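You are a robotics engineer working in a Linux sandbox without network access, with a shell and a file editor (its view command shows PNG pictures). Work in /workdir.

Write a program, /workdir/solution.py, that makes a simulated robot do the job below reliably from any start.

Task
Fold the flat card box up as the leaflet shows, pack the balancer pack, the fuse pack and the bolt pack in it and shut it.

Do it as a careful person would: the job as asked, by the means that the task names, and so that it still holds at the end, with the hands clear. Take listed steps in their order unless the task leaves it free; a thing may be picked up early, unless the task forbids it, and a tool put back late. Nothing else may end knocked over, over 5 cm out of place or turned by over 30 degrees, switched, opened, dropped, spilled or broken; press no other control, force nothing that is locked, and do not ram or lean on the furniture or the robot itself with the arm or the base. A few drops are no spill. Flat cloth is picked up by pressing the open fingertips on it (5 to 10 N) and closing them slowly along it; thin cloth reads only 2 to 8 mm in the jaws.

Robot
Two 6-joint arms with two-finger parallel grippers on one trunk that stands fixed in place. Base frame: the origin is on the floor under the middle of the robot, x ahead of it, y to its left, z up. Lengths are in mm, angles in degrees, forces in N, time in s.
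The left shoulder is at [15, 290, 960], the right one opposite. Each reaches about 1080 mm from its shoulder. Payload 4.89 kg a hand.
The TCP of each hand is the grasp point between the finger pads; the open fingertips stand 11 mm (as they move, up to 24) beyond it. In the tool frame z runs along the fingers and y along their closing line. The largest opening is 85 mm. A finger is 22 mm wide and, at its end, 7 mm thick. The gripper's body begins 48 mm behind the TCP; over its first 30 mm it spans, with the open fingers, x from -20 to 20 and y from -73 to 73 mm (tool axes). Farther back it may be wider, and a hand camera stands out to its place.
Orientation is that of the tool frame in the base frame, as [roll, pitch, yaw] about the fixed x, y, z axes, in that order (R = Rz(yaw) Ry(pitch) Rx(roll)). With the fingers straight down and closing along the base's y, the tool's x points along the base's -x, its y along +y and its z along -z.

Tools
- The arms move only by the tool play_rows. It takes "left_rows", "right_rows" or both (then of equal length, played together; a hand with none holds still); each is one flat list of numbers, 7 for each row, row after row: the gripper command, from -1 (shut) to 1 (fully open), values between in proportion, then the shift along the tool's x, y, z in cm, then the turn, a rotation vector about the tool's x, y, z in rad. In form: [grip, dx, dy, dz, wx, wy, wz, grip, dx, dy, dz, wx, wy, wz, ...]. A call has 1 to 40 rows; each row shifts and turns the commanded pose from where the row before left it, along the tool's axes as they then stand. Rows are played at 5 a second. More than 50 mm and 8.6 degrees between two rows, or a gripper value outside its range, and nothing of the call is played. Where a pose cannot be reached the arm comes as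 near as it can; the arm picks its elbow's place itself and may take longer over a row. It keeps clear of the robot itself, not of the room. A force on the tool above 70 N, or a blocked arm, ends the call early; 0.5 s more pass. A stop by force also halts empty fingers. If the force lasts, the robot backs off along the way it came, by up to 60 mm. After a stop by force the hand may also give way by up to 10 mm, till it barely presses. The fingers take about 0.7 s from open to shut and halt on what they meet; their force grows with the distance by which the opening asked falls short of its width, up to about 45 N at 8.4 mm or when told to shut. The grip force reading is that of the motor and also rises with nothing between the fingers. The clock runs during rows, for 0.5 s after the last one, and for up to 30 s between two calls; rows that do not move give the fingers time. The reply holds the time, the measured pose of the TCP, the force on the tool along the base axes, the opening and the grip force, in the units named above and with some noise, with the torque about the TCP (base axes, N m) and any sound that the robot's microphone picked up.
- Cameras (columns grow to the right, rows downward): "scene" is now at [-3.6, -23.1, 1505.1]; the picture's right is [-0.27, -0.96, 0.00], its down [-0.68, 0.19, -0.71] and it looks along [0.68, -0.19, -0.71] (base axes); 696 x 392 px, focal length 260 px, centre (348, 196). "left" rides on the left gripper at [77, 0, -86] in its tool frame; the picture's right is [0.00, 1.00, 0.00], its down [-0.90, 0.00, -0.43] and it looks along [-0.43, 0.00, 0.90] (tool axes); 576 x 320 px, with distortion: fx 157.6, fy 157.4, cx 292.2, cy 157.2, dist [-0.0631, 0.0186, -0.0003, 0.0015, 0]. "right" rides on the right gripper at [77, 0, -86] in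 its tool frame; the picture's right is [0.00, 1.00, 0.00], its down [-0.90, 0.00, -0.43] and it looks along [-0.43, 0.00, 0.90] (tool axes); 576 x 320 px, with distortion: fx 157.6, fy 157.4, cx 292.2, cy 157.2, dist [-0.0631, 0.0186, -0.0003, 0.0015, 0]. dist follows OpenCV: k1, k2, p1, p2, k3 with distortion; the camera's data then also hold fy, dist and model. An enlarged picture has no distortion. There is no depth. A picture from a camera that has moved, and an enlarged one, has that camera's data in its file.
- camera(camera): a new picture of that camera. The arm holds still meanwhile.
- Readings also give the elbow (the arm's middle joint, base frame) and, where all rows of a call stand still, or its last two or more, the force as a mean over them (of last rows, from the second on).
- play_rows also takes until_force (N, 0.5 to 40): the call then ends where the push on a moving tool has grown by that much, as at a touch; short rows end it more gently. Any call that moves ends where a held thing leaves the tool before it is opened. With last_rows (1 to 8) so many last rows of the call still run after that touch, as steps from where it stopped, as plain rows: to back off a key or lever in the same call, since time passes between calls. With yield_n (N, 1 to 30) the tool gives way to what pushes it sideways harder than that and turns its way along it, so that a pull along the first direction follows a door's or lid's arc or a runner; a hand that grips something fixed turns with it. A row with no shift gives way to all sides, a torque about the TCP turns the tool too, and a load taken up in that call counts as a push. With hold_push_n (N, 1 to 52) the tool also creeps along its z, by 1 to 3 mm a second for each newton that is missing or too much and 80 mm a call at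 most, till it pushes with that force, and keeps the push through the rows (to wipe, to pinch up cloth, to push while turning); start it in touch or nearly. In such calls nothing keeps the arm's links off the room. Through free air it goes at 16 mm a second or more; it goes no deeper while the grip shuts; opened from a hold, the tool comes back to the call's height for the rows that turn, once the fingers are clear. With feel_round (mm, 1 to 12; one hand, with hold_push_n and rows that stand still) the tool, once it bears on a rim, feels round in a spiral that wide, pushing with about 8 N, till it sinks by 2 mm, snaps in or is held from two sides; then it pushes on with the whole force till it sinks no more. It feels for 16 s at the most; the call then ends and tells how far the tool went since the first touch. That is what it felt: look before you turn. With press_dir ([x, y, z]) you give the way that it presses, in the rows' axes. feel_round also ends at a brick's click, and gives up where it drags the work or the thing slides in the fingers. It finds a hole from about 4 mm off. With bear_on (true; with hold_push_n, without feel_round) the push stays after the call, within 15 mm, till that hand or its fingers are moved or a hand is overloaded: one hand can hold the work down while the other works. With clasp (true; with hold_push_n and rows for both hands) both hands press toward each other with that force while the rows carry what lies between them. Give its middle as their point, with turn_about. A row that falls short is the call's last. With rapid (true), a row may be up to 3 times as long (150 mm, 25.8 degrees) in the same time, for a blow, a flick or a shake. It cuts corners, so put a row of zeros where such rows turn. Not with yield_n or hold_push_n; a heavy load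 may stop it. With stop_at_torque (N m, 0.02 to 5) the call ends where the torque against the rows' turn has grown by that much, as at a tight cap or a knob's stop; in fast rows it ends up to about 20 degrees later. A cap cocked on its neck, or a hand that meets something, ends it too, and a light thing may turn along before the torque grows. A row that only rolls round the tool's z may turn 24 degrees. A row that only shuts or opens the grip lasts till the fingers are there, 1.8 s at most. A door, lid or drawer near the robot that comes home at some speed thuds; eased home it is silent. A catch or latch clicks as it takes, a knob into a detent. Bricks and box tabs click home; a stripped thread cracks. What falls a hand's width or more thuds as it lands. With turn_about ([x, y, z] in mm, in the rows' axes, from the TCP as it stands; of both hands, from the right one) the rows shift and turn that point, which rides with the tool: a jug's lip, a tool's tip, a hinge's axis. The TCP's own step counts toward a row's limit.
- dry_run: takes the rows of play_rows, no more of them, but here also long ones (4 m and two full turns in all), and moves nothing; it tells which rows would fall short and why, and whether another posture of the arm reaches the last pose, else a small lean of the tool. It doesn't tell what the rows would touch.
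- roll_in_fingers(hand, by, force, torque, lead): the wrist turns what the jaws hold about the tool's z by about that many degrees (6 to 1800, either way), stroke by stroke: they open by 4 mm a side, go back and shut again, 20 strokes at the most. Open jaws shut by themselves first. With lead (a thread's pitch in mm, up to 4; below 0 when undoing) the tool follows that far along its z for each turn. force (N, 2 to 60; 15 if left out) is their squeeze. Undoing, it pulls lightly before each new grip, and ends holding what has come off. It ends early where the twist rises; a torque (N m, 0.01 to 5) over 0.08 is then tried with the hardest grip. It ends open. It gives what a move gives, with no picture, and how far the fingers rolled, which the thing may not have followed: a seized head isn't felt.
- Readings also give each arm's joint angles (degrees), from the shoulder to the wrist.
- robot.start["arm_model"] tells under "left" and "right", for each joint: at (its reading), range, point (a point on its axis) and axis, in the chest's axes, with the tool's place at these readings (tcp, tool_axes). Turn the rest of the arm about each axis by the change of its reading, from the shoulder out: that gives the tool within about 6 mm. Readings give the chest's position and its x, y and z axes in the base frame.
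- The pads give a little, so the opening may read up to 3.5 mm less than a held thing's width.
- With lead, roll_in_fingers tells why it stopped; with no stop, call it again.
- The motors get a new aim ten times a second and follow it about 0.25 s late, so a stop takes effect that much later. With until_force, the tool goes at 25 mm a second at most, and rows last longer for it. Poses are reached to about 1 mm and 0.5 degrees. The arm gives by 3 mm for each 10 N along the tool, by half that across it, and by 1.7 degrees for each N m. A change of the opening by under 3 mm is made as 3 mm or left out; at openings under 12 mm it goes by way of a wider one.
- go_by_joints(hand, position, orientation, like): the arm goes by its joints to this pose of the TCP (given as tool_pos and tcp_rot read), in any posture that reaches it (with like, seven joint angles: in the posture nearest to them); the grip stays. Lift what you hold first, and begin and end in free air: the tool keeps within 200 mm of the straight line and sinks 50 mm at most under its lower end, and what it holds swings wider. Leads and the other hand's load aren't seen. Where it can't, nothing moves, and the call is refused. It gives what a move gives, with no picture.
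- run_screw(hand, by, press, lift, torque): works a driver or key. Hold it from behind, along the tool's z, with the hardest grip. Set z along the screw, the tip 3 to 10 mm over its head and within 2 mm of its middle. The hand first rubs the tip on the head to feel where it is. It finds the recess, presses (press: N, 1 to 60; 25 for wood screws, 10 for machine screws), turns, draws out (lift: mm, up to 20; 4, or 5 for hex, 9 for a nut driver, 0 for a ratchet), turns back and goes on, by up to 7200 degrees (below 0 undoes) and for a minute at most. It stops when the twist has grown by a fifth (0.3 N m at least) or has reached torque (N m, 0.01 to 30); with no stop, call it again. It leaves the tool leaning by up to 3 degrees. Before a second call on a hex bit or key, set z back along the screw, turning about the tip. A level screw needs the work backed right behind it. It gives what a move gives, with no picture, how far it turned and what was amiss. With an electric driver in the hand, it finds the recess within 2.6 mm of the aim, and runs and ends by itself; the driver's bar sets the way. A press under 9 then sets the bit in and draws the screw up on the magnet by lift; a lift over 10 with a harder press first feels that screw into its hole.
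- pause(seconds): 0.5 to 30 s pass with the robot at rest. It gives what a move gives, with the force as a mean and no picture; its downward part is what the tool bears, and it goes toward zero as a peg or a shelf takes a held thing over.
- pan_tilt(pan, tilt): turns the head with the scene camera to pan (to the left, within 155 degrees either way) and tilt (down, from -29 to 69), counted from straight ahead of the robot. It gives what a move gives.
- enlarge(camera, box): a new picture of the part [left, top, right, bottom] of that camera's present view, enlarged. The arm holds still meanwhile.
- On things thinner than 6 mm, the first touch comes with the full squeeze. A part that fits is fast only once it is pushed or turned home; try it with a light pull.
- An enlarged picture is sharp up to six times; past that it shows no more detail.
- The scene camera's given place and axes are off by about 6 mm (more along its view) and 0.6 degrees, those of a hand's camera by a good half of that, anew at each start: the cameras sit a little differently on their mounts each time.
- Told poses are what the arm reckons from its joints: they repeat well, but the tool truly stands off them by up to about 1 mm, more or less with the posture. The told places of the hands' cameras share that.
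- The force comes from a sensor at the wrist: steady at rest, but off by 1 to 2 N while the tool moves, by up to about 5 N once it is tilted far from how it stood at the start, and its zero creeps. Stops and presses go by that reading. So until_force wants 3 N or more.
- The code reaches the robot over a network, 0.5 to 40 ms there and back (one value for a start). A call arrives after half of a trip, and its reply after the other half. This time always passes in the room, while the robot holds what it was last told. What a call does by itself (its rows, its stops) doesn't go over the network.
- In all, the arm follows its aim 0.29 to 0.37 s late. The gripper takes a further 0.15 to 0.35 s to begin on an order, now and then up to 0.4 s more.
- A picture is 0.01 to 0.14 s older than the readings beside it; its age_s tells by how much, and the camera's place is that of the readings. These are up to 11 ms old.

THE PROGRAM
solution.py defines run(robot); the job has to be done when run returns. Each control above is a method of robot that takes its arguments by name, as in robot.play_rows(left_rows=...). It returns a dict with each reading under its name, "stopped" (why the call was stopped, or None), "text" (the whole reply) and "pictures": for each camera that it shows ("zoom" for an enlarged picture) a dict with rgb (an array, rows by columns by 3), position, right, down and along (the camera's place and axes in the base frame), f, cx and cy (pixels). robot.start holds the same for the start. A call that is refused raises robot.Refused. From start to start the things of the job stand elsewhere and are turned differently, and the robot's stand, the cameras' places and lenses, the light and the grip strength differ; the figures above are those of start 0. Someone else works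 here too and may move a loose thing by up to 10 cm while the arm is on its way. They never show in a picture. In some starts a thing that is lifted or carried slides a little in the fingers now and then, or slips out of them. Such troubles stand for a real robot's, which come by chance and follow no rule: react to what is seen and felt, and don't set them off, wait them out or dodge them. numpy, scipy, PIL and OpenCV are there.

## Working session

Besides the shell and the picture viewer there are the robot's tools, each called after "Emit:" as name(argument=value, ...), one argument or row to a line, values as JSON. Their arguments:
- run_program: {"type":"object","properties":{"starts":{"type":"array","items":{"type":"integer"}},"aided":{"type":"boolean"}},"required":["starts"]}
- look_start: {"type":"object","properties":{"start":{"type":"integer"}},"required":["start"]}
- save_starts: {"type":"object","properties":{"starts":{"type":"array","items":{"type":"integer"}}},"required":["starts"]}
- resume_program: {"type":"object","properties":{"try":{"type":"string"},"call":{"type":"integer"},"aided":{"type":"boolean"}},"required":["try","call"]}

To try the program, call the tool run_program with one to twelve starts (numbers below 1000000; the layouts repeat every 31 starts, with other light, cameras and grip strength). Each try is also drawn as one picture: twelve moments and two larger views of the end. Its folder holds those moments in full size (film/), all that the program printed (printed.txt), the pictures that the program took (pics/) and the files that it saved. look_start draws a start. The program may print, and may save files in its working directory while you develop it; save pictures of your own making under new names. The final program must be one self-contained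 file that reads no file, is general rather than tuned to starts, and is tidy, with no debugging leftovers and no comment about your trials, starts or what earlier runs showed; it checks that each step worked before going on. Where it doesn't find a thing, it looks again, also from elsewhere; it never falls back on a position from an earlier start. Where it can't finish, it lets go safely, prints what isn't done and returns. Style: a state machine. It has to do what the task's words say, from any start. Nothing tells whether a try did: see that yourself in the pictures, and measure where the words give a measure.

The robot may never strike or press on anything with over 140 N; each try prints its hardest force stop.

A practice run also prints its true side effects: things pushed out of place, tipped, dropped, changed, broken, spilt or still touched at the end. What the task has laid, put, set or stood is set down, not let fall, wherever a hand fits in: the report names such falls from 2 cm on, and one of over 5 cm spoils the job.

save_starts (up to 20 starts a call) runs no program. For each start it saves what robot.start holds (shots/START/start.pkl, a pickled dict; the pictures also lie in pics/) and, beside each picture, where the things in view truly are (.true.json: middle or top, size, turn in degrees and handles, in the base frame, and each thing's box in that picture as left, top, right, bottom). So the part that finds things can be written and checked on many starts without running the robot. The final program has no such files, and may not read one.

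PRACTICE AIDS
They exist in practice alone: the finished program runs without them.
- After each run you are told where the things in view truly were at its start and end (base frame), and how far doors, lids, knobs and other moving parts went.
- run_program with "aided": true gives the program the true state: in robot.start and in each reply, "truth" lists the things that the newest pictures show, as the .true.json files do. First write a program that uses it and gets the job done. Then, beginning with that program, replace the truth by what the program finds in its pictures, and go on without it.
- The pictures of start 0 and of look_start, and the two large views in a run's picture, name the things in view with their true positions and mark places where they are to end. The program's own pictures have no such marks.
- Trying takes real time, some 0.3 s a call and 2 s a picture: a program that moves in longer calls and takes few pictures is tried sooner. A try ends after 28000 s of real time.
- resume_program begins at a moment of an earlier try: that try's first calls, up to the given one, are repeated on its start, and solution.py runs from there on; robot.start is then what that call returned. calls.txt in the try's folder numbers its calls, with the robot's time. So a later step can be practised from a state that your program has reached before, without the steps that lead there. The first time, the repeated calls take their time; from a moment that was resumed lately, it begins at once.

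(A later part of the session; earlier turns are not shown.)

```bash
cd /workdir && sed -n 1,380p src/5_job.py
```

```text
# ---------------------------------------------------------------- the job

TABLE_HEIGHT = 740           # a first guess; the hand feels for the real one
SET_ROWS = 24                # rows for which a crease is held bent so that it takes a set
FLOOR_HOLD = vec(0, -35, 3), leaning(-35)
TRAY_HOLD = vec(0, 10, 3), leaning(-30, 0, 90)


class Lever:
    """A closed fingertip that works a panel round its crease from outside."""

    def __init__(self, box, name, along, R):
        panel = PANELS[name]
        self.box, self.R, self.out, self.length = box, R, panel.out, panel.length
        self.hinge = panel.hinge + panel.along * along
        self.point = lowest_tip(R) - (panel.out @ R) * (PAD_HALF_WIDTH, PAD_THICKNESS, 0)
        self.flare = FINGER_FLARE * abs(panel.out @ R[:, 1])

    def at(self, out, up, lean=0):
        return self.box.pose(self.hinge + self.out * out + Z * up, turn(np.cross(Z, self.out), lean) @ self.R, self.point)

    def arc(self, angle, radius, lean=0):
        s, c = sin_cos(angle)
        return self.at(radius * c + HALF_CARD * s, radius * s - HALF_CARD * c, lean)

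    def under(self, angle, lean, lap=13):
        """The panel's edge rides on the leaning finger until the fingertip meets its face."""
        if angle >= 90 - lean + self.flare:
            return self.arc(angle, self.length - lap, lean)
        (s, c), (lean_s, lean_c) = sin_cos(angle), sin_cos(lean - self.flare)
        return self.at(self.length * c + HALF_CARD * s - lap * lean_s, self.length * s - HALF_CARD * c - lap * lean_c, lean)


class Job:
    """The state machine. Each state looks, does what is still to do, and checks the outcome."""

    def __init__(self, robot):
        self.robot = robot
        self.arms = Arms(robot)
        self.left, self.right = self.arms.hands
        self.scene = Camera(robot, "scene")
        self.eyes = {hand: Camera(robot, hand.name, hand) for hand in self.arms.hands}
        self.box = Box(vec(850, -200, TABLE_HEIGHT), 180)
        self.table = None
        self.packs = {}
        self.states = {
            "find the box and the packs": self.survey,
            "check the head's camera against the flat box": lambda: self.calibrate(self.right),
            "lay the flat box along the table's edge": self.lay_out,
            "check all cameras against the flat box": lambda: self.calibrate(self.right, self.left),
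            "fold the sides up": self.fold_sides,
            "fold the back ears in": self.fold_back_ears,
            "fold the far front ear in": self.fold_far_front_ear,
            "fold the near front ear in": self.fold_near_front_ear,
            "crease the top of the front wall": self.crease_wall_top,
            "raise the front wall": self.raise_front_wall,
            "roll the front wall over and lock it": self.close_front,
            "fold the lid's wings and flap": self.fold_lid_edges,
            "raise the back wall": self.raise_back_wall,
            "pack the three packs": self.pack,
            "shut the lid": self.shut,
        }

    def run(self):
        to_do, failures = list(self.states), Counter()
        while to_do:
            state = to_do[0]
            try:
                self.states[state]()
                to_do.pop(0)
            except (Trouble, self.robot.Refused) as trouble:
                print(f"Could not {state}: {trouble}")
                self.let_go()
                failures[state] += 1
                if failures[state] > 3:
                    print("Not done:", "; ".join(to_do))
                    return
        print("The box is folded, packed and shut.")

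    # ------------------------------------------------------------ getting about

    def above(self, height):
        return self.box.origin[2] + height

    def other(self, hand):
        return self.right if hand is self.left else self.left

    def hovering(self, hand, point, roll=0):
        """The open hand over a point of the box, as upright as its reach allows."""
        tip = self.box.to_base(point)
        R = hand.lean_to_reach(tip, self.box.axes @ leaning(0, 0, roll), np.cross(tip - hand.shoulder, Z))
        return Pose(tip - R[:, 2] * tip_reach(0), R, FULL_GRIP)

    def resting(self, hand):
        place = (480, 300) if hand is self.left else (400, -540)
        return Pose(vec(*place, self.above(260)), leaning(0, 0, 180), hand.aim.grip)

    def stand_clear(self, *hands):
        for hand in hands or self.arms.hands:
            self.release(hand)
            if np.linalg.norm(hand.aim.p - self.resting(hand).p) > 20:
                self.go(hand, self.resting(hand))

    def go(self, hand, goal):
        """Takes an empty hand to a pose, round whatever is known to stand in the way."""
        way = self.table and self.planner().way(hand, hand.aim, goal)
        if way:
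            self.arms.move({hand: way[::2] + way[-1:]})
        else: print('NOWAY', hand.name, hand.aim.p.round(), goal.p.round())
        self.arms.travel({hand: goal}, self.above(0 if way else 260))

    def release(self, hand):
        if hand.bearing is not None:
            self.arms.lift(hand, 100)

    def hold(self, hand, point, R, force):
        """Holds the box down with a closed fingertip."""
        if hand.bearing is not None and np.allclose(hand.bearing, point):
            return
        self.release(hand)
        for _ in range(3):
            aimed = self.box.origin
            leant = self.box.axes.T @ hand.lean_to_reach(self.box.to_base(point + Z * 50), self.box.axes @ R, self.box.axes @ Y)
            hover = self.box.pose(vec(*point[:2], 90), leant, lowest_tip(leant))
            self.arms.travel({hand: hover}, self.above(115))
            self.look()
            if np.linalg.norm(self.box.origin - aimed) < 8:
                self.arms.move({hand: [self.box.pose(point + Z * rise, leant, lowest_tip(leant)) for rise in (9, 2, -1)]})
                self.arms.bear(hand, force, point)
                return
        raise Trouble("the box does not stay where it was seen")

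    def let_go(self):
        """Sets down what is held, and takes the hands off the work."""
        for hand in (self.right, self.left):
            try:
                hand.sync()
                if hand.loaded:
                    self.arms.feel(hand, hand.shifted(Z * (self.above(15) - hand.p[2])), 4, step=4)
                    hand.loaded = False
                if 3 < hand.width < 75:
                    self.arms.move({hand: [hand.gripping(hand.width + 10)]}, still=3)
                if hand.p[2] < self.above(200):
                    self.arms.lift(hand, 90)
            except (Trouble, self.robot.Refused) as trouble:
                print(f"The {hand.name} hand could not let go: {trouble}")
        try:
            self.stand_clear()
        except (Trouble, self.robot.Refused) as trouble:
            print(f"The hands could not stand clear: {trouble}")

    # ------------------------------------------------------------ looking

    def look(self, expected=None, check=()):
        """Measures the box anew: creases near their expected angles, those to check at any angle."""
        expected = expected or {}
        box = self.box.bent(expected)
        loose = [*expected, *check]
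        for reach in (0, 130):
            view = self.scene.look_at(box.corners(), 20 + reach)
            if reach:
                _, box = match(view, box, "card", reach, box.yaw + np.arange(-40, 41, 2), 4)
                view = self.scene.look_at(box.corners(), 20)
            fitted = box.bent({})
            fit_box([view], fitted, loose)
            for name in check:
                scan_angle([view], fitted, name, 0, 115)
            if fit_box([view], fitted, loose, (3, 2, 1.5)) > 0.75:
                self.box = fitted
                return
        raise Trouble("the box is not to be seen in the shape that it should have")

    def look_over_table(self):
        """With the hands aside, finds the packs wherever they are."""
        self.stand_clear()
        for pan in (None, 10, -35):
            if pan is not None:
                self.turn_head(pan)
            view = self.scene.look_at(self.table_corners, 30)
            middle, reach = self.table_corners.mean(0), np.ptp(self.table_corners, axis=0)[:2] / 2 + 20
            packs = {name: find_pack(view, Pack(name, middle, 0), reach) for name in PACK_SIZES}
            packs = {name: pack or self.packs.get(name) for name, pack in packs.items()}
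            if all(packs.values()):
                self.packs = packs
                return view
        raise Trouble("not all three packs are to be seen")

    def turn_head(self, pan):
        self.robot.pan_tilt(pan=pan, tilt=43)
        return self.scene.overview()

    def spot(self, hand, pack, reach):
        """Looks for a pack with a hand's camera."""
        return find_pack(self.eyes[hand].look_at(pack.corners(), reach), pack, reach)

    def planner(self, pack=None):
        return Planner(self.table, self.box, [other for other in self.packs.values() if other is not pack])

    # ------------------------------------------------------------ states: making ready

    def survey(self):
        self.arms.travel({hand: self.resting(hand) for hand in self.arms.hands}, self.above(260))
        for pan in (-15, 25, -55):
            view = self.turn_head(pan)
            score, box = match(view, self.box, "card", vec(400, 700), range(0, 360, 6), 8)
            if score > 0.6:
                break
        else:
            raise Trouble("the flat box is not to be seen")
        view.learn_table_colour(self.round_about(box))
        grid = Grid(box.origin - 700, box.origin + 700, box.origin[2], 8)
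        top = grid.points[table_top(view, grid, box)]
        low, high = np.percentile(top, (0.3, 99.7), axis=0)
        self.table_corners = np.array([(x, y, low[2]) for x in (low[0], high[0]) for y in (low[1], high[1])])
        view = self.look_over_table()
        _, self.box = match(view, box, "card", 24, box.yaw + np.arange(-5, 6), 3)
        fit_box([view], self.box)
        self.table = Table(view, self.box, self.packs.values())
        self.feel_height()

    @staticmethod
    def round_about(box):
        return box.to_base([(175 * c, 60 + 290 * s, 0) for s, c in map(sin_cos, range(360))])

    def feel_height(self):
        hand, point = self.right, self.box.to_base((-20, 150, 3))
        R = hand.lean_to_reach(point + Z * 80, leaning(0, 0, 180), -Y)
        tip = R @ lowest_tip(R)
        self.arms.travel({hand: Pose(point + Z * 30 - tip, R, 0)}, self.above(100))
        if not self.arms.feel(hand, hand.shifted(-Z * 70), 4, step=3):
            raise Trouble("the flat box is not to be felt")
        self.table.z = self.box.origin[2] = self.table_corners[:, 2] = hand.p[2] + tip[2] - 2.5

    def lay_out(self):
        """Moves the packs out of the way and slides the flat box to where it will be folded."""
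        grid = self.table.grid
        for _ in range(12):
            goal = self.table.folding_place(self.box)
            needed = self.work_area(goal)
            in_the_way = [pack for pack in self.packs.values() if needed[grid.cells(pack.corners())].any()]
            if not in_the_way and self.is_at(goal):
                return
            spots = {self.left: (vec(40, -110, 3), leaning(-20)), self.right: (vec(20, 170, 3), leaning(0))}
            if np.linalg.norm((self.box.to_base(spots[self.left][0]) - self.left.shoulder)[:2]) > 1010:
                spots = {self.right: (vec(20, 30, 3), leaning(0))}
            if not in_the_way:
                self.slide(goal, spots)
            elif not any(self.park(pack, grid.distance(needed) < 8) for pack in in_the_way):
                self.slide(self.clear_of_packs(goal), spots)
            self.look()
        raise Trouble("the flat box does not come to its place")

    def work_area(self, goal):
        """The cells that the box will pass over, and those beside it where fingers will come down."""
        grid = self.table.grid
        tray = np.concatenate([goal.shapes()[0], self.table.packing_place(self.box).shapes()[0]])
        fingers = [goal.to_base(line) for line in ([(0, -193, 0), (0, -200, 0)], [(-146, -115, 0), (-146, 115, 0)])]
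        fingers.append(self.table.lid_place(self.box).to_base([(-134, 186, 0), (-134, 243, 0)]))
        return (grid.distance(self.swept(goal) | grid.cover([tray])) < 16) | (grid.distance(grid.cover(fingers)) < 40)

    def swept(self, goal):
        shift, swing = goal.origin - self.box.origin, wrap(goal.yaw - self.box.yaw)
        return self.table.grid.cover([shape for t in np.linspace(0, 1.1, 9) for shape in
                                      self.box.placed(self.box.origin + shift * t, self.box.yaw + swing * t).shapes()])

    def clear_of_packs(self, goal):
        """The nearest place along the edge that the flat box can be slid to without meeting a pack."""
        cells = self.table.grid.cells(np.concatenate([pack.corners() for pack in self.packs.values()]))
        places = [goal.placed(goal.to_base(Y * shift), goal.yaw) for shift in range(0, 260, 20)]
        return max(places, key=lambda place: min(self.table.grid.distance(self.swept(place))[cells].min(), 15))

    def is_at(self, goal):
        off = goal.to_own(self.box.origin)
        return abs(off[0]) < 6 and abs(off[1]) < 12 and abs(wrap(goal.yaw - self.box.yaw)) < 2

    def slide(self, goal, spots):
        """Presses fingertips on the box and draws it along; they slip a little, so they go farther."""
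        downs, ends = {}, {}
        for hand, (point, R) in spots.items():
            self.release(hand)
            start = self.box.to_base(point)
            end = start + 1.1 * (goal.to_base(point) - start)
            R = goal.axes @ R
            for place in (start, end):
                R = hand.lean_to_reach(place + Z * 60, R, np.cross(place - hand.shoulder, Z))
            downs[hand], ends[hand] = (Pose(place - Z * 8 - R @ lowest_tip(R), R, 0) for place in (start, end))
        self.arms.travel({hand: pose._replace(p=pose.p + Z * 18) for hand, pose in downs.items()}, self.above(105))
        self.arms.move({hand: [pose] for hand, pose in downs.items()}, step=5, still=1)
        self.arms.move({hand: [Pose(p, pose.R, 0) for p in np.linspace(hand.aim.p, pose.p, 14)] for hand, pose in ends.items()}, still=1)
        self.arms.move({hand: [hand.shifted(Z * 15), hand.shifted(Z * 85)] for hand in spots})

    def bring_to(self, goal, spots):
        for _ in range(4):
            if self.is_at(goal):
                return
            self.slide(goal, spots)
            self.look()
        raise Trouble("the box does not slide to its place")

    def calibrate(self, *hands):
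        """Each hand looks at the flat box from opposite sides, which shows how every camera sits."""
        stands = {self.left: ((40, -120, -80), (20, -20, 80)), self.right: ((30, 0, 80), (30, 150, -80))}
        views = []
        for hand in hands:
            self.stand_clear(self.other(hand))
            for x, y, roll in stands[hand]:
                self.go(hand, self.hovering(hand, (x, y, 120), roll))
                views.append(self.eyes[hand].look_at(self.box.corners(), 25))
                views[-1].learn_table_colour(self.round_about(self.box))
        self.stand_clear()
        seen = self.scene.look_at(self.box.corners(), 20)
        fit_box([seen], self.box)
        _, box = match(views[0], self.box, "card", 40, self.box.yaw + np.arange(-2, 3), 2)
        if fit_box(views, box, windows=(10, 7, 4, 2.5, 1.5, 1.5), calibrate=True) < 0.7:
            raise Trouble("the hands' pictures do not agree")
        self.scene.error[:3] += (box.origin - self.box.origin) @ seen.axes
        seen.correct()
        if fit_box([*views, seen], box, windows=(6, 4, 2.5, 1.5, 1.5, 1.5), calibrate=True) < 0.7:
            raise Trouble("the cameras' pictures do not agree")
        self.box = box
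        self.table = Table(self.look_over_table(), self.box, self.packs.values())

    # ------------------------------------------------------------ states: folding

    def pry(self, hand, lever, angle, preload=6):
        """Sets a fingertip on the table, wedges it against a flat panel's edge and lifts that."""
        length = lever.length
        self.arms.travel({hand: lever.at(length + 10, 7)}, self.above(115))
        if not self.arms.feel(hand, lever.at(length + 10, -10), 3.5):
            raise Trouble("the table is not to be felt")
        table_felt = Z * (hand.aim.p[2] - lever.at(length, -1).p[2])
        lever.hinge = lever.hinge + table_felt
        self.arms.move({hand: [lever.arc(0, length - preload)]}, step=4, still=2)
        way = [lever.arc(a, length - preload) for a in np.linspace(0, angle, int(angle / 5) + 1)]
        way += way[-1:] * 4 + [lever.arc(a, length - 3) for a in np.linspace(angle, 0.55 * angle, 5)]
        self.arms.move({hand: way + [lever.arc(angle / 2, length + 14)]})
        lever.hinge = lever.hinge - table_felt

    def crease(self, hand, pose_at, start, end, back_to):
        """Bends a crease well past its angle, holds it there and lets it spring back gently."""
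        self.arms.move({hand: [pose_at(a) for a in np.linspace(start, end, int((end - start) / 8) + 2)]},
                       step=12, still=SET_ROWS)
        self.arms.move({hand: [pose_at(a) for a in np.linspace(end, back_to, int((end - back_to) / 8) + 2)]})

    def lean_at_edge(self, x):
        """How far the right hand may lean toward the robot there before its arm folds up on itself."""
        return np.clip((self.box.to_base(X * x)[0] - 370) / 4, 18, 35)

    def lift_edge(self, hand, R, name, out, angles_at, end):
        """Bends a crease by a finger under the edge of a panel that stands out over the table."""
        def pose_at(angle, gap=0):
            return self.box.bent(angles_at(angle)).touching(name, out, 82, R, gap)

        first, outside = pose_at(0, 3), self.box.axes @ X * 28
        self.arms.travel({hand: first._replace(p=first.p + outside)}, self.above(115))
        self.arms.move({hand: [first]}, step=12)
        self.crease(hand, pose_at, 0, end, 0.4 * end)
        self.arms.move({hand: [hand.shifted(outside * 1.5), hand.shifted(outside * 1.5 + Z * 70)]})

    def fold_up(self, name, along, overbend):
        """Folds a side or a wing with the right hand. The near ones stand out over the table's edge."""
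        hand, angle, near = self.right, self.box.angles[name], name.startswith("near")
        lever, lean = Lever(self.box, name, along, leaning(30)), self.lean_at_edge(150) * near
        if not near and angle < 18:
            self.pry(hand, Lever(self.box, name, along - 20, leaning(30)), 58)
            angle, height = 24, 0
        else:
            height = 115
        first = lever.under(angle - 6, lean)
        self.arms.travel({hand: first._replace(p=first.p + self.box.axes @ lever.out * 16)}, self.above(height))
        self.crease(hand, lambda a: lever.under(a, lean), angle - 6, overbend, 65)
        away = self.box.axes @ lever.out * 20
        self.arms.move({hand: [hand.shifted(away), hand.shifted(away + Z * 65)]})

    def fold_ear(self, hand, name, overbend):
        """Sweeps an upright fingertip round the end of a side, taking the ear with it."""
        outward, onward = PANELS[PANELS[name].parent].out, PANELS[name].out
        hinge = outward * (SIDE_X + 15 * sin_cos(self.box.angles[PANELS[name].parent])[1]) + onward * EAR_Y + Z * 16
```

```bash
cd /workdir && sed -n 380,740p src/5_job.py
```

```text
        hinge = outward * (SIDE_X + 15 * sin_cos(self.box.angles[PANELS[name].parent])[1]) + onward * EAR_Y + Z * 16
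        farthest = self.box.to_base(hinge + outward * 55 + onward * 42 + Z * 70)
        R = self.box.axes.T @ hand.lean_to_reach(farthest, self.box.axes @ leaning(0), np.cross(farthest - hand.shoulder, Z))
        tip = finger_points(0) - Z * tip_reach(0)
        tip = tip[tip[:, 2] > -7.5] @ R.T

        def pose_at(angle, gap=0):
            s, c = sin_cos(angle)
            normal = outward * c + onward * s
            point = hinge + (onward * c - outward * s) * 42 + normal * (HALF_CARD + gap - (tip @ normal).min())
            return self.box.pose(point, R, Z * tip_reach(0))

        self.arms.travel({hand: pose_at(0, 38 + 40 * abs(R[0, 2]))}, self.above(110))
        self.crease(hand, pose_at, 0, overbend, overbend - 25)
        last = pose_at(overbend - 60)
        self.arms.move({hand: [last._replace(p=last.p + Z * 65)]}, step=10)

    def fold_until(self, names, least, hand, aside, fold):
        """Folds each panel, and again with more overbend while it springs back too far."""
        for extra in (0, 6, 12):
            short = [name for name in names if self.box.angles[name] < least]
            for name in short:
                fold(name, extra)
            self.step_aside(hand, aside)
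            self.look(dict.fromkeys(short, least + 5), names)
            if all(self.box.angles[name] >= least - extra / 3 for name in names):
                return
        raise Trouble(f"the {' and the '.join(names)} did not stay folded")

    def step_aside(self, hand, y):
        self.arms.travel({hand: Pose(self.box.to_base((40, y, 140)), self.box.axes @ leaning(-15 * hand.side), 0)},
                         self.above(115))

    def fold_sides(self):
        names = ["near side", "far side"]
        self.look(check=names)
        self.hold(self.left, *FLOOR_HOLD, 40)
        self.fold_until(names, 76, self.right, 170, lambda name, extra: self.fold_up(name, 35, 152 + extra / 2))

    def fold_ears(self, names, least, hand, overbend):
        self.fold_until(names, least, hand, -240 * hand.side, lambda name, extra: self.fold_ear(hand, name, overbend + extra))

    def fold_back_ears(self):
        self.hold(self.left, *FLOOR_HOLD, 40)
        self.fold_ears(["far back ear", "near back ear"], 90, self.right, 166)

    def fold_far_front_ear(self):
        self.hold(self.left, vec(45, -160, 3), leaning(-30, 10), 40)
        self.fold_ears(["far front ear"], 78, self.right, 148)

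    def fold_near_front_ear(self):
        self.hand_over()
        self.fold_ears(["near front ear"], 78, self.left, 148)

    def hand_over(self, y=50, lean=38, force=35):
        """The right hand takes over holding the box."""
        if self.right.bearing is None:
            self.release(self.left)
            self.step_aside(self.left, -240)
        self.hold(self.right, vec(0, y, 3), leaning(lean), force)

    def crease_wall_top(self):
        """Bends the first of the wall's two top creases alone; the second gives when the wall is rolled."""
        self.hand_over(-100, 46, 45)
        self.lift_edge(self.left, leaning(-20, 48), "inner wall", 25, lambda a: {"wall top": a, "inner wall": 0}, 110)
        self.step_aside(self.left, -240)
        self.look({"wall top": 60, "inner wall": 3})
        if self.box.angles["wall top"] + self.box.angles["inner wall"] < 40:
            raise Trouble("the top of the front wall did not stay bent")

    def raise_front_wall(self):
        self.hand_over()
        self.lift_edge(self.left, leaning(-20, 48), "front wall", 40, lambda a: {"front wall": a}, 84)
        self.step_aside(self.left, -240)
        self.look({"front wall": 48}, ["front wall"])
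        if self.box.angles["front wall"] < 30:
            raise Trouble("the front wall did not stay up")

    def close_front(self):
        if not self.front_is_locked():
            self.hand_over()
            self.roll_front()
            self.lock_front()
            if not self.front_is_locked():
                raise Trouble("the front wall sprang open again")

    def front_is_locked(self):
        self.look(check=["near side", "far side", "front wall"])
        if self.box.angles["front wall"] < 78:
            self.look({"wall top": 60}, ["inner wall", "front wall"])
        return self.box.angles["front wall"] >= 78

    def roll_front(self):
        """Raises the front wall, straddles it and closes the jaws, which rolls it over the ears."""
        hand, box = self.left, self.box
        upright = hand.lean_to_reach(box.to_base((0, -50, 40)), box.axes @ leaning(0), box.axes @ Y)
        tilt = box.axes.T @ upright @ leaning(0).T

        def inner(y, z, lean, grip=0, finger=-1):
            return box.pose(vec(0, y, z), tilt @ leaning(-lean), vec(0, finger * grip / 2, tip_reach(grip)), grip)

        def outer(y, z, lean, grip):
            return inner(y, z, lean, grip, 1)

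        def round_hinge(angle, radius):
            s, c = sin_cos(angle)
            return FRONT_Y - radius * c, HALF_CARD + radius * s

        way = [outer(*round_hinge(a, 49), 105 - a, 46) for a in np.linspace(box.angles["front wall"] - 10, 85, 10)]
        self.arms.travel({hand: way[0]._replace(p=way[0].p - box.axes @ Y * 25)}, self.above(115))
        self.arms.move({hand: way}, step=10, still=2)
        self.arms.move({hand: [inner(-35, 66, 20, 46), inner(-33, 55, 20, 46), inner(-32, 36, 15, 46),
                               outer(-76, 20, 0, 46)]}, step=4, twist=3, still=1)
        self.arms.move({hand: [outer(-76, np.interp(grip, (16, 46), (12, 20)), 0, grip) for grip in np.linspace(46, 16, 11)]}, still=4)
        self.arms.move({hand: [outer(-76, 12, 0, grip) for grip in (13, 9.5)]}, still=5)
        self.box.angles.update(dict.fromkeys(("front wall", "wall top", "inner wall", "near side", "far side",
                                              "near front ear", "far front ear"), 90.0))

    def lock_front(self):
        """Presses on the rolled wall, while the left jaws keep it together, until its tabs click home."""
        left, right, R = self.left, self.right, leaning(60)
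        straddle = left.aim

        def pressing(y, z):
            return self.box.pose(vec(-71, y, z), R, lowest_tip(R))

        self.arms.lift(right, 85)
        self.arms.move({right: [pressing(10, 85), pressing(-70, RIM + 10)]}, step=25, still=1)
        right.sync()
        clicks = self.arms.clicks
        for depth, grips in ((13, [9.5]), (13, [4, 10]), (20, [9.5]), (20, [2, 10]), (26, [4, 10.5])):
            self.arms.move({left: [straddle], right: [pressing(-70, RIM - depth)]}, step=3, still=2)
            for grip in grips:
                self.arms.move({left: [straddle._replace(grip=grip)], right: [pressing(-70, RIM - depth)]}, still=5)
            if self.arms.clicks >= clicks + 2:
                break
        self.arms.move({left: [straddle._replace(grip=34)], right: [pressing(-70, RIM - 15)]}, step=3, still=4)
        self.arms.move({left: [left.shifted(Z * 75), left.shifted(self.box.axes @ vec(0, -150, 100))], right: [right.aim]}, step=25)
        self.arms.move({right: [pressing(-70, RIM + 25), pressing(90, 120)]}, step=20)

    def fold_lid_edges(self):
        self.bring_to(self.table.lid_place(self.box), {self.left: TRAY_HOLD, self.right: (vec(0, 210, 3), leaning(10))})
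        self.step_aside(self.right, 330)
        self.hold(self.left, vec(0, 170, 3), leaning(-35), 40)
        self.fold_until(["near wing", "far wing"], 88, self.right, 360, lambda name, extra: self.fold_up(name, 31, 162 + extra))
        hand = self.right
        for bend in (100, 108, 116):
            if self.box.angles["flap"] > 43:
                return
            lever = Lever(self.box, "flap", 0, leaning(0))
            if self.box.angles["flap"] < 25:
                self.pry(hand, lever, 75, 7)
            else:
                self.arms.travel({hand: lever.arc(35, lever.length + 14)}, self.above(115))
            self.arms.move({hand: [lever.at(lever.length + 10, 11, FINGER_FLARE)]})
            self.crease(hand, lambda a: lever.under(a, FINGER_FLARE), 30, bend, 35)
            self.arms.move({hand: [lever.at(60, 30, 20), lever.at(70, 90, 10)]})
            self.look({"flap": 50}, ["flap"])
        raise Trouble("the flap does not stay bent")

    def raise_back_wall(self):
        """Lifts the lid by its overhanging edge, close to the back wall, so that only that crease bends."""
        if self.box.angles["back wall"] < 30:
            self.hold(self.left, *TRAY_HOLD, 40)
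            self.lift_edge(self.right, leaning(20, self.lean_at_edge(100)), "lid", 70,
                           lambda a: {"back wall": a, "lid": min(a / 3, 8)}, 91)
            self.arms.move({self.right: [self.right.shifted(self.box.axes @ vec(0, 140, 60))]})
            self.look({"back wall": 45, "lid": 3}, ["back wall"])
        if self.box.angles["back wall"] < 30:
            raise Trouble("the back wall does not stay up")
        self.bring_to(self.table.packing_place(self.box), {self.left: TRAY_HOLD})

    # ------------------------------------------------------------ states: packing

    def carry(self, pack, grasp, place):
        """Takes a pack to a place. If it has been moved or slips, it only finds out where it is now."""
        hand, name = grasp.hand, pack.name
        self.stand_clear(self.other(hand))
        self.go(hand, grasp_pose(pack, grasp, grasp.opening, HOVER))
        seen = self.spot(hand, pack, 25)
        if seen and seen.size == pack.size and np.linalg.norm(seen.origin - pack.origin) < 28:
            change = wrap(seen.yaw - pack.yaw, 180)
            self.packs[name] = pack = seen.placed(seen.origin, pack.yaw + change)
            if not self.planner(pack).fits(pack, grasp, grasp.opening):
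                return
            if self.pick_up(pack, grasp) and self.set_down(pack, grasp, place):
                pack = place
        else:
            pack = seen or pack
        self.arms.move({hand: [hand.shifted(Z * max(0, self.above(105) - hand.aim.p[2]))]}, still=1)
        self.find_again(hand, pack)

    def pick_up(self, pack, grasp):
        hand, pose = grasp.hand, grasp_pose(pack, grasp)
        self.arms.move({hand: [grasp_pose(pack, grasp, grasp.opening, 20)]}, step=15, still=1)
        if self.arms.feel(hand, grasp_pose(pack, grasp, grasp.opening), 6, step=5):
            return False
        self.arms.move({hand: [pose._replace(grip=pose.grip - SQUEEZE)]}, still=4)
        hand.loaded = abs(hand.width - pose.grip) < SQUEEZE - 1.2
        if not hand.loaded:
            self.arms.move({hand: [grasp_pose(pack, grasp, grasp.opening)]}, still=3)
        return hand.loaded

    def set_down(self, pack, grasp, place):
        hand = grasp.hand
        start, goal = (grasp_pose(where, grasp, -SQUEEZE) for where in (pack, place))
        way = self.planner(pack).way(hand, start, goal, pack)
        if not way:
            raise Trouble(f"there is no clear way for the {pack.name} pack")
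        try:
            self.arms.move({hand: way}, step=25, still=2)
            over = place.placed(place.origin + way[-1].p - goal.p, place.yaw)
            held = hand.width > goal.grip + 1 and (self.spot(hand, over, 25) or over)
            if not held:
                raise Slipped
            untwist = turn(Z, wrap(place.yaw - held.yaw, 180))
            goal = Pose(place.origin + untwist @ (hand.p - held.origin), untwist @ goal.R, goal.grip)
            hand.sync()
            self.arms.move({hand: [goal._replace(p=vec(*goal.p[:2], hand.p[2])), goal._replace(p=goal.p + Z * 22)]}, step=20)
            self.arms.feel(hand, goal._replace(p=goal.p - Z * 4), 4, step=3)
        except Slipped:
            hand.loaded = False
            return False
        hand.loaded = False
        self.arms.move({hand: [hand.gripping(goal.grip + SQUEEZE + 6)]}, still=3)
        return True

    def find_again(self, hand, pack):
        """Finds a pack: where it should be, else anywhere on the table, else in the box."""
        found = self.spot(hand, pack, 40)
        if not found:
            self.stand_clear()
            view = self.scene.look_at(self.table_corners, 30)
            middle, reach = self.table_corners.mean(0), np.ptp(self.table_corners, axis=0)[:2] / 2 + 20
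            found = find_pack(view, pack.placed(middle, 0), reach) or self.look_into_box().get(pack.name)
        if not found:
            raise Trouble(f"the {pack.name} pack is not to be seen")
        self.packs[pack.name] = found

    def look_into_box(self):
        self.stand_clear(self.right)
        self.go(self.left, self.hovering(self.left, (-20, -10, 110)))
        view = self.eyes[self.left].look_at(self.box.shapes()[0], 15)
        return {name: find_pack(view, Pack(name, self.box.to_base(Z * 3), 0), 80) for name in PACK_SIZES}

    def park(self, pack, keep_off):
        """Moves a pack to a free place on the table, if there is one."""
        planner = self.planner(pack)
        near = self.table.packing_place(self.box).to_base((0, -100, 0))
        plan = planner.transfer(self.arms.hands, pack, planner.free_places(self.arms.hands, pack, keep_off, near))
        if plan:
            self.carry(pack, *plan)
        return bool(plan)

    def is_packed(self, pack):
        """Whether it lies flat on the box's floor, clear of where the wings and the flap come in."""
        corners = self.box.to_own(pack.corners())
        return pack.size == PACK_SIZES[pack.name] and (np.abs(corners[:, :2] - (0, 4)) < (80, 58)).all()

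    def pack(self):
        """The balancer pack goes in the middle and the others beside it, all lying front to back."""
        for _ in range(14):
            self.look()
            waiting = [pack for pack in self.packs.values() if not self.is_packed(pack)]
            if not waiting:
                inside = self.look_into_box()
                for name, pack in inside.items():
                    if pack:
                        self.packs[name] = pack
                    else:
                        self.find_again(self.left, self.packs[name])
                if all(pack and self.is_packed(pack) for pack in inside.values()):
                    return
            elif not any(self.stow(pack) for pack in waiting):
                grid, lid = self.table.grid, self.box.shapes()[NAMES.index("lid")]
                keep_off = (grid.distance(grid.cover(self.box.shapes())) < 30) | (grid.distance(grid.cover([lid])) < 110)
                if not any(self.park(pack, keep_off) for pack in waiting):
                    raise Trouble(f"no hand gets at the {waiting[0].name} pack")
        raise Trouble("the packs do not come to lie in the box")

    def stow(self, pack):
        planner = self.planner(pack)
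        slots = [pack.placed(self.box.to_base((x, 1, 3)), self.box.yaw + yaw)
                 for x in ((0,) if pack.name == "balancer" else (-52, 52)) for yaw in (90, -90)]
        slots = [slot for slot in slots if all(np.linalg.norm(slot.origin - other.origin) > 42 for other in planner.others)]
        plan = planner.transfer(self.arms.hands, pack, slots)
        if plan:
            self.carry(pack, *plan)
        return bool(plan)

    # ------------------------------------------------------------ states: shutting

    def shut(self):
        self.stand_clear(self.right)
        self.tip_lid_over()
        self.tuck_flap()
        self.arms.move({self.right: [self.on_lid(a) for a in np.linspace(77, 92, 8)]}, still=SET_ROWS)
        self.arms.move({self.right: [self.right.shifted(self.box.axes @ shift) for shift in (vec(0, 6, 10), vec(0, 60, 150))]}, step=25)
        self.stand_clear()
        self.look({"back wall": 88, "lid": 92, "flap": 88})
        if abs(self.box.angles["back wall"] + self.box.angles["lid"] - 180) > 5:
            raise Trouble("the lid does not stay down")

    def tip_lid_over(self):
        """Pushes the back wall upright and the lid over the box, while the left hand holds the front."""
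        left, right = self.left, self.right
        self.hold(left, vec(0, -71, RIM), leaning(-55), 35)

        def pose_at(wall, lid, lean, grip=0, gap=0):
            return self.box.bent({"back wall": wall, "lid": lid}).touching("lid", 82, 0, leaning(lean), gap, grip, 1)

        wall, lid = self.box.angles["back wall"], self.box.angles["lid"]
        first = pose_at(wall, lid, 72, gap=22)
        self.arms.travel({right: first._replace(p=first.p + self.box.axes @ X * 170)}, 0)
        way = [first] + [pose_at(*state) for state in np.linspace((wall, lid, 72), (89, max(lid, 9), 61), 12)]
        way += [pose_at(89, a, np.interp(a, (9, 60), (61, 30)), np.interp(a, (9, 35), (0, FULL_GRIP)))
                for a in np.linspace(max(lid, 9), 55, 13)]
        self.arms.move({right: way}, step=25, still=2)
        self.arms.lift(left, 24)
        self.arms.move({left: [left.shifted(self.box.axes @ vec(0, -85, 10))], right: [way[-1]]}, step=20)
        self.arms.move({right: [self.on_lid(a) for a in (58, 61, 64)]}, still=2)
        self.look({"back wall": 89, "lid": 64, "flap": self.box.angles["flap"]})

    def on_lid(self, angle):
        """The right hand wide open, one fingertip behind the back wall and the other on the lid."""
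        s, c = sin_cos(90 - angle)
        lean = 90 - angle + math.degrees(math.asin((HALF_CARD + 14.5 * c - s) / FULL_GRIP))
        return self.box.pose(vec(0, BACK_Y + 1, 42), leaning(lean), vec(0, -FULL_GRIP / 2, tip_reach(FULL_GRIP)), FULL_GRIP)

    def tuck_flap(self):
        """The left fingertip bends the flap's edge in past the front wall and guides it down like a shoehorn."""
        left, right, R = self.left, self.right, leaning(-5, 0, -90)
        R = self.box.axes.T @ left.lean_to_reach(self.box.to_base((0, -70, 70)), self.box.axes @ R, self.box.axes @ Y)

        def horn(y, z):
            return self.box.pose(vec(0, y, z), R, vec(-PAD_HALF_WIDTH, 0, tip_reach(0)))

        def flap_edge(angle):
            return self.box.to_own(self.box.bent({"flap": angle}).shapes()[NAMES.index("flap")][1])[1:]

        edges = [flap_edge(a) for a in np.arange(self.box.angles["flap"], 125, 5)]
        way = [horn(y - 2, max(z - 15, RIM + 3)) for y, z in edges if y < -60]
        way.append(horn(-60, RIM + 3))
        self.arms.travel({left: horn(edges[0][0] - 35, edges[0][1] - 15)}, 0)
        self.arms.move({left: way, right: [self.on_lid(65)]}, step=4, still=2)
        self.arms.move({left: way[-1:], right: [self.on_lid(a) for a in (69, 73, 75, 77)]}, step=3, still=2)
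        jammed = right.force[2] > 12
        self.arms.move({left: [horn(-90, RIM + 6), horn(-140, 110)], right: [right.aim]}, step=12)
        if jammed:
            raise Trouble("the flap caught on the front wall")


def run(robot):
    Job(robot).run()
```

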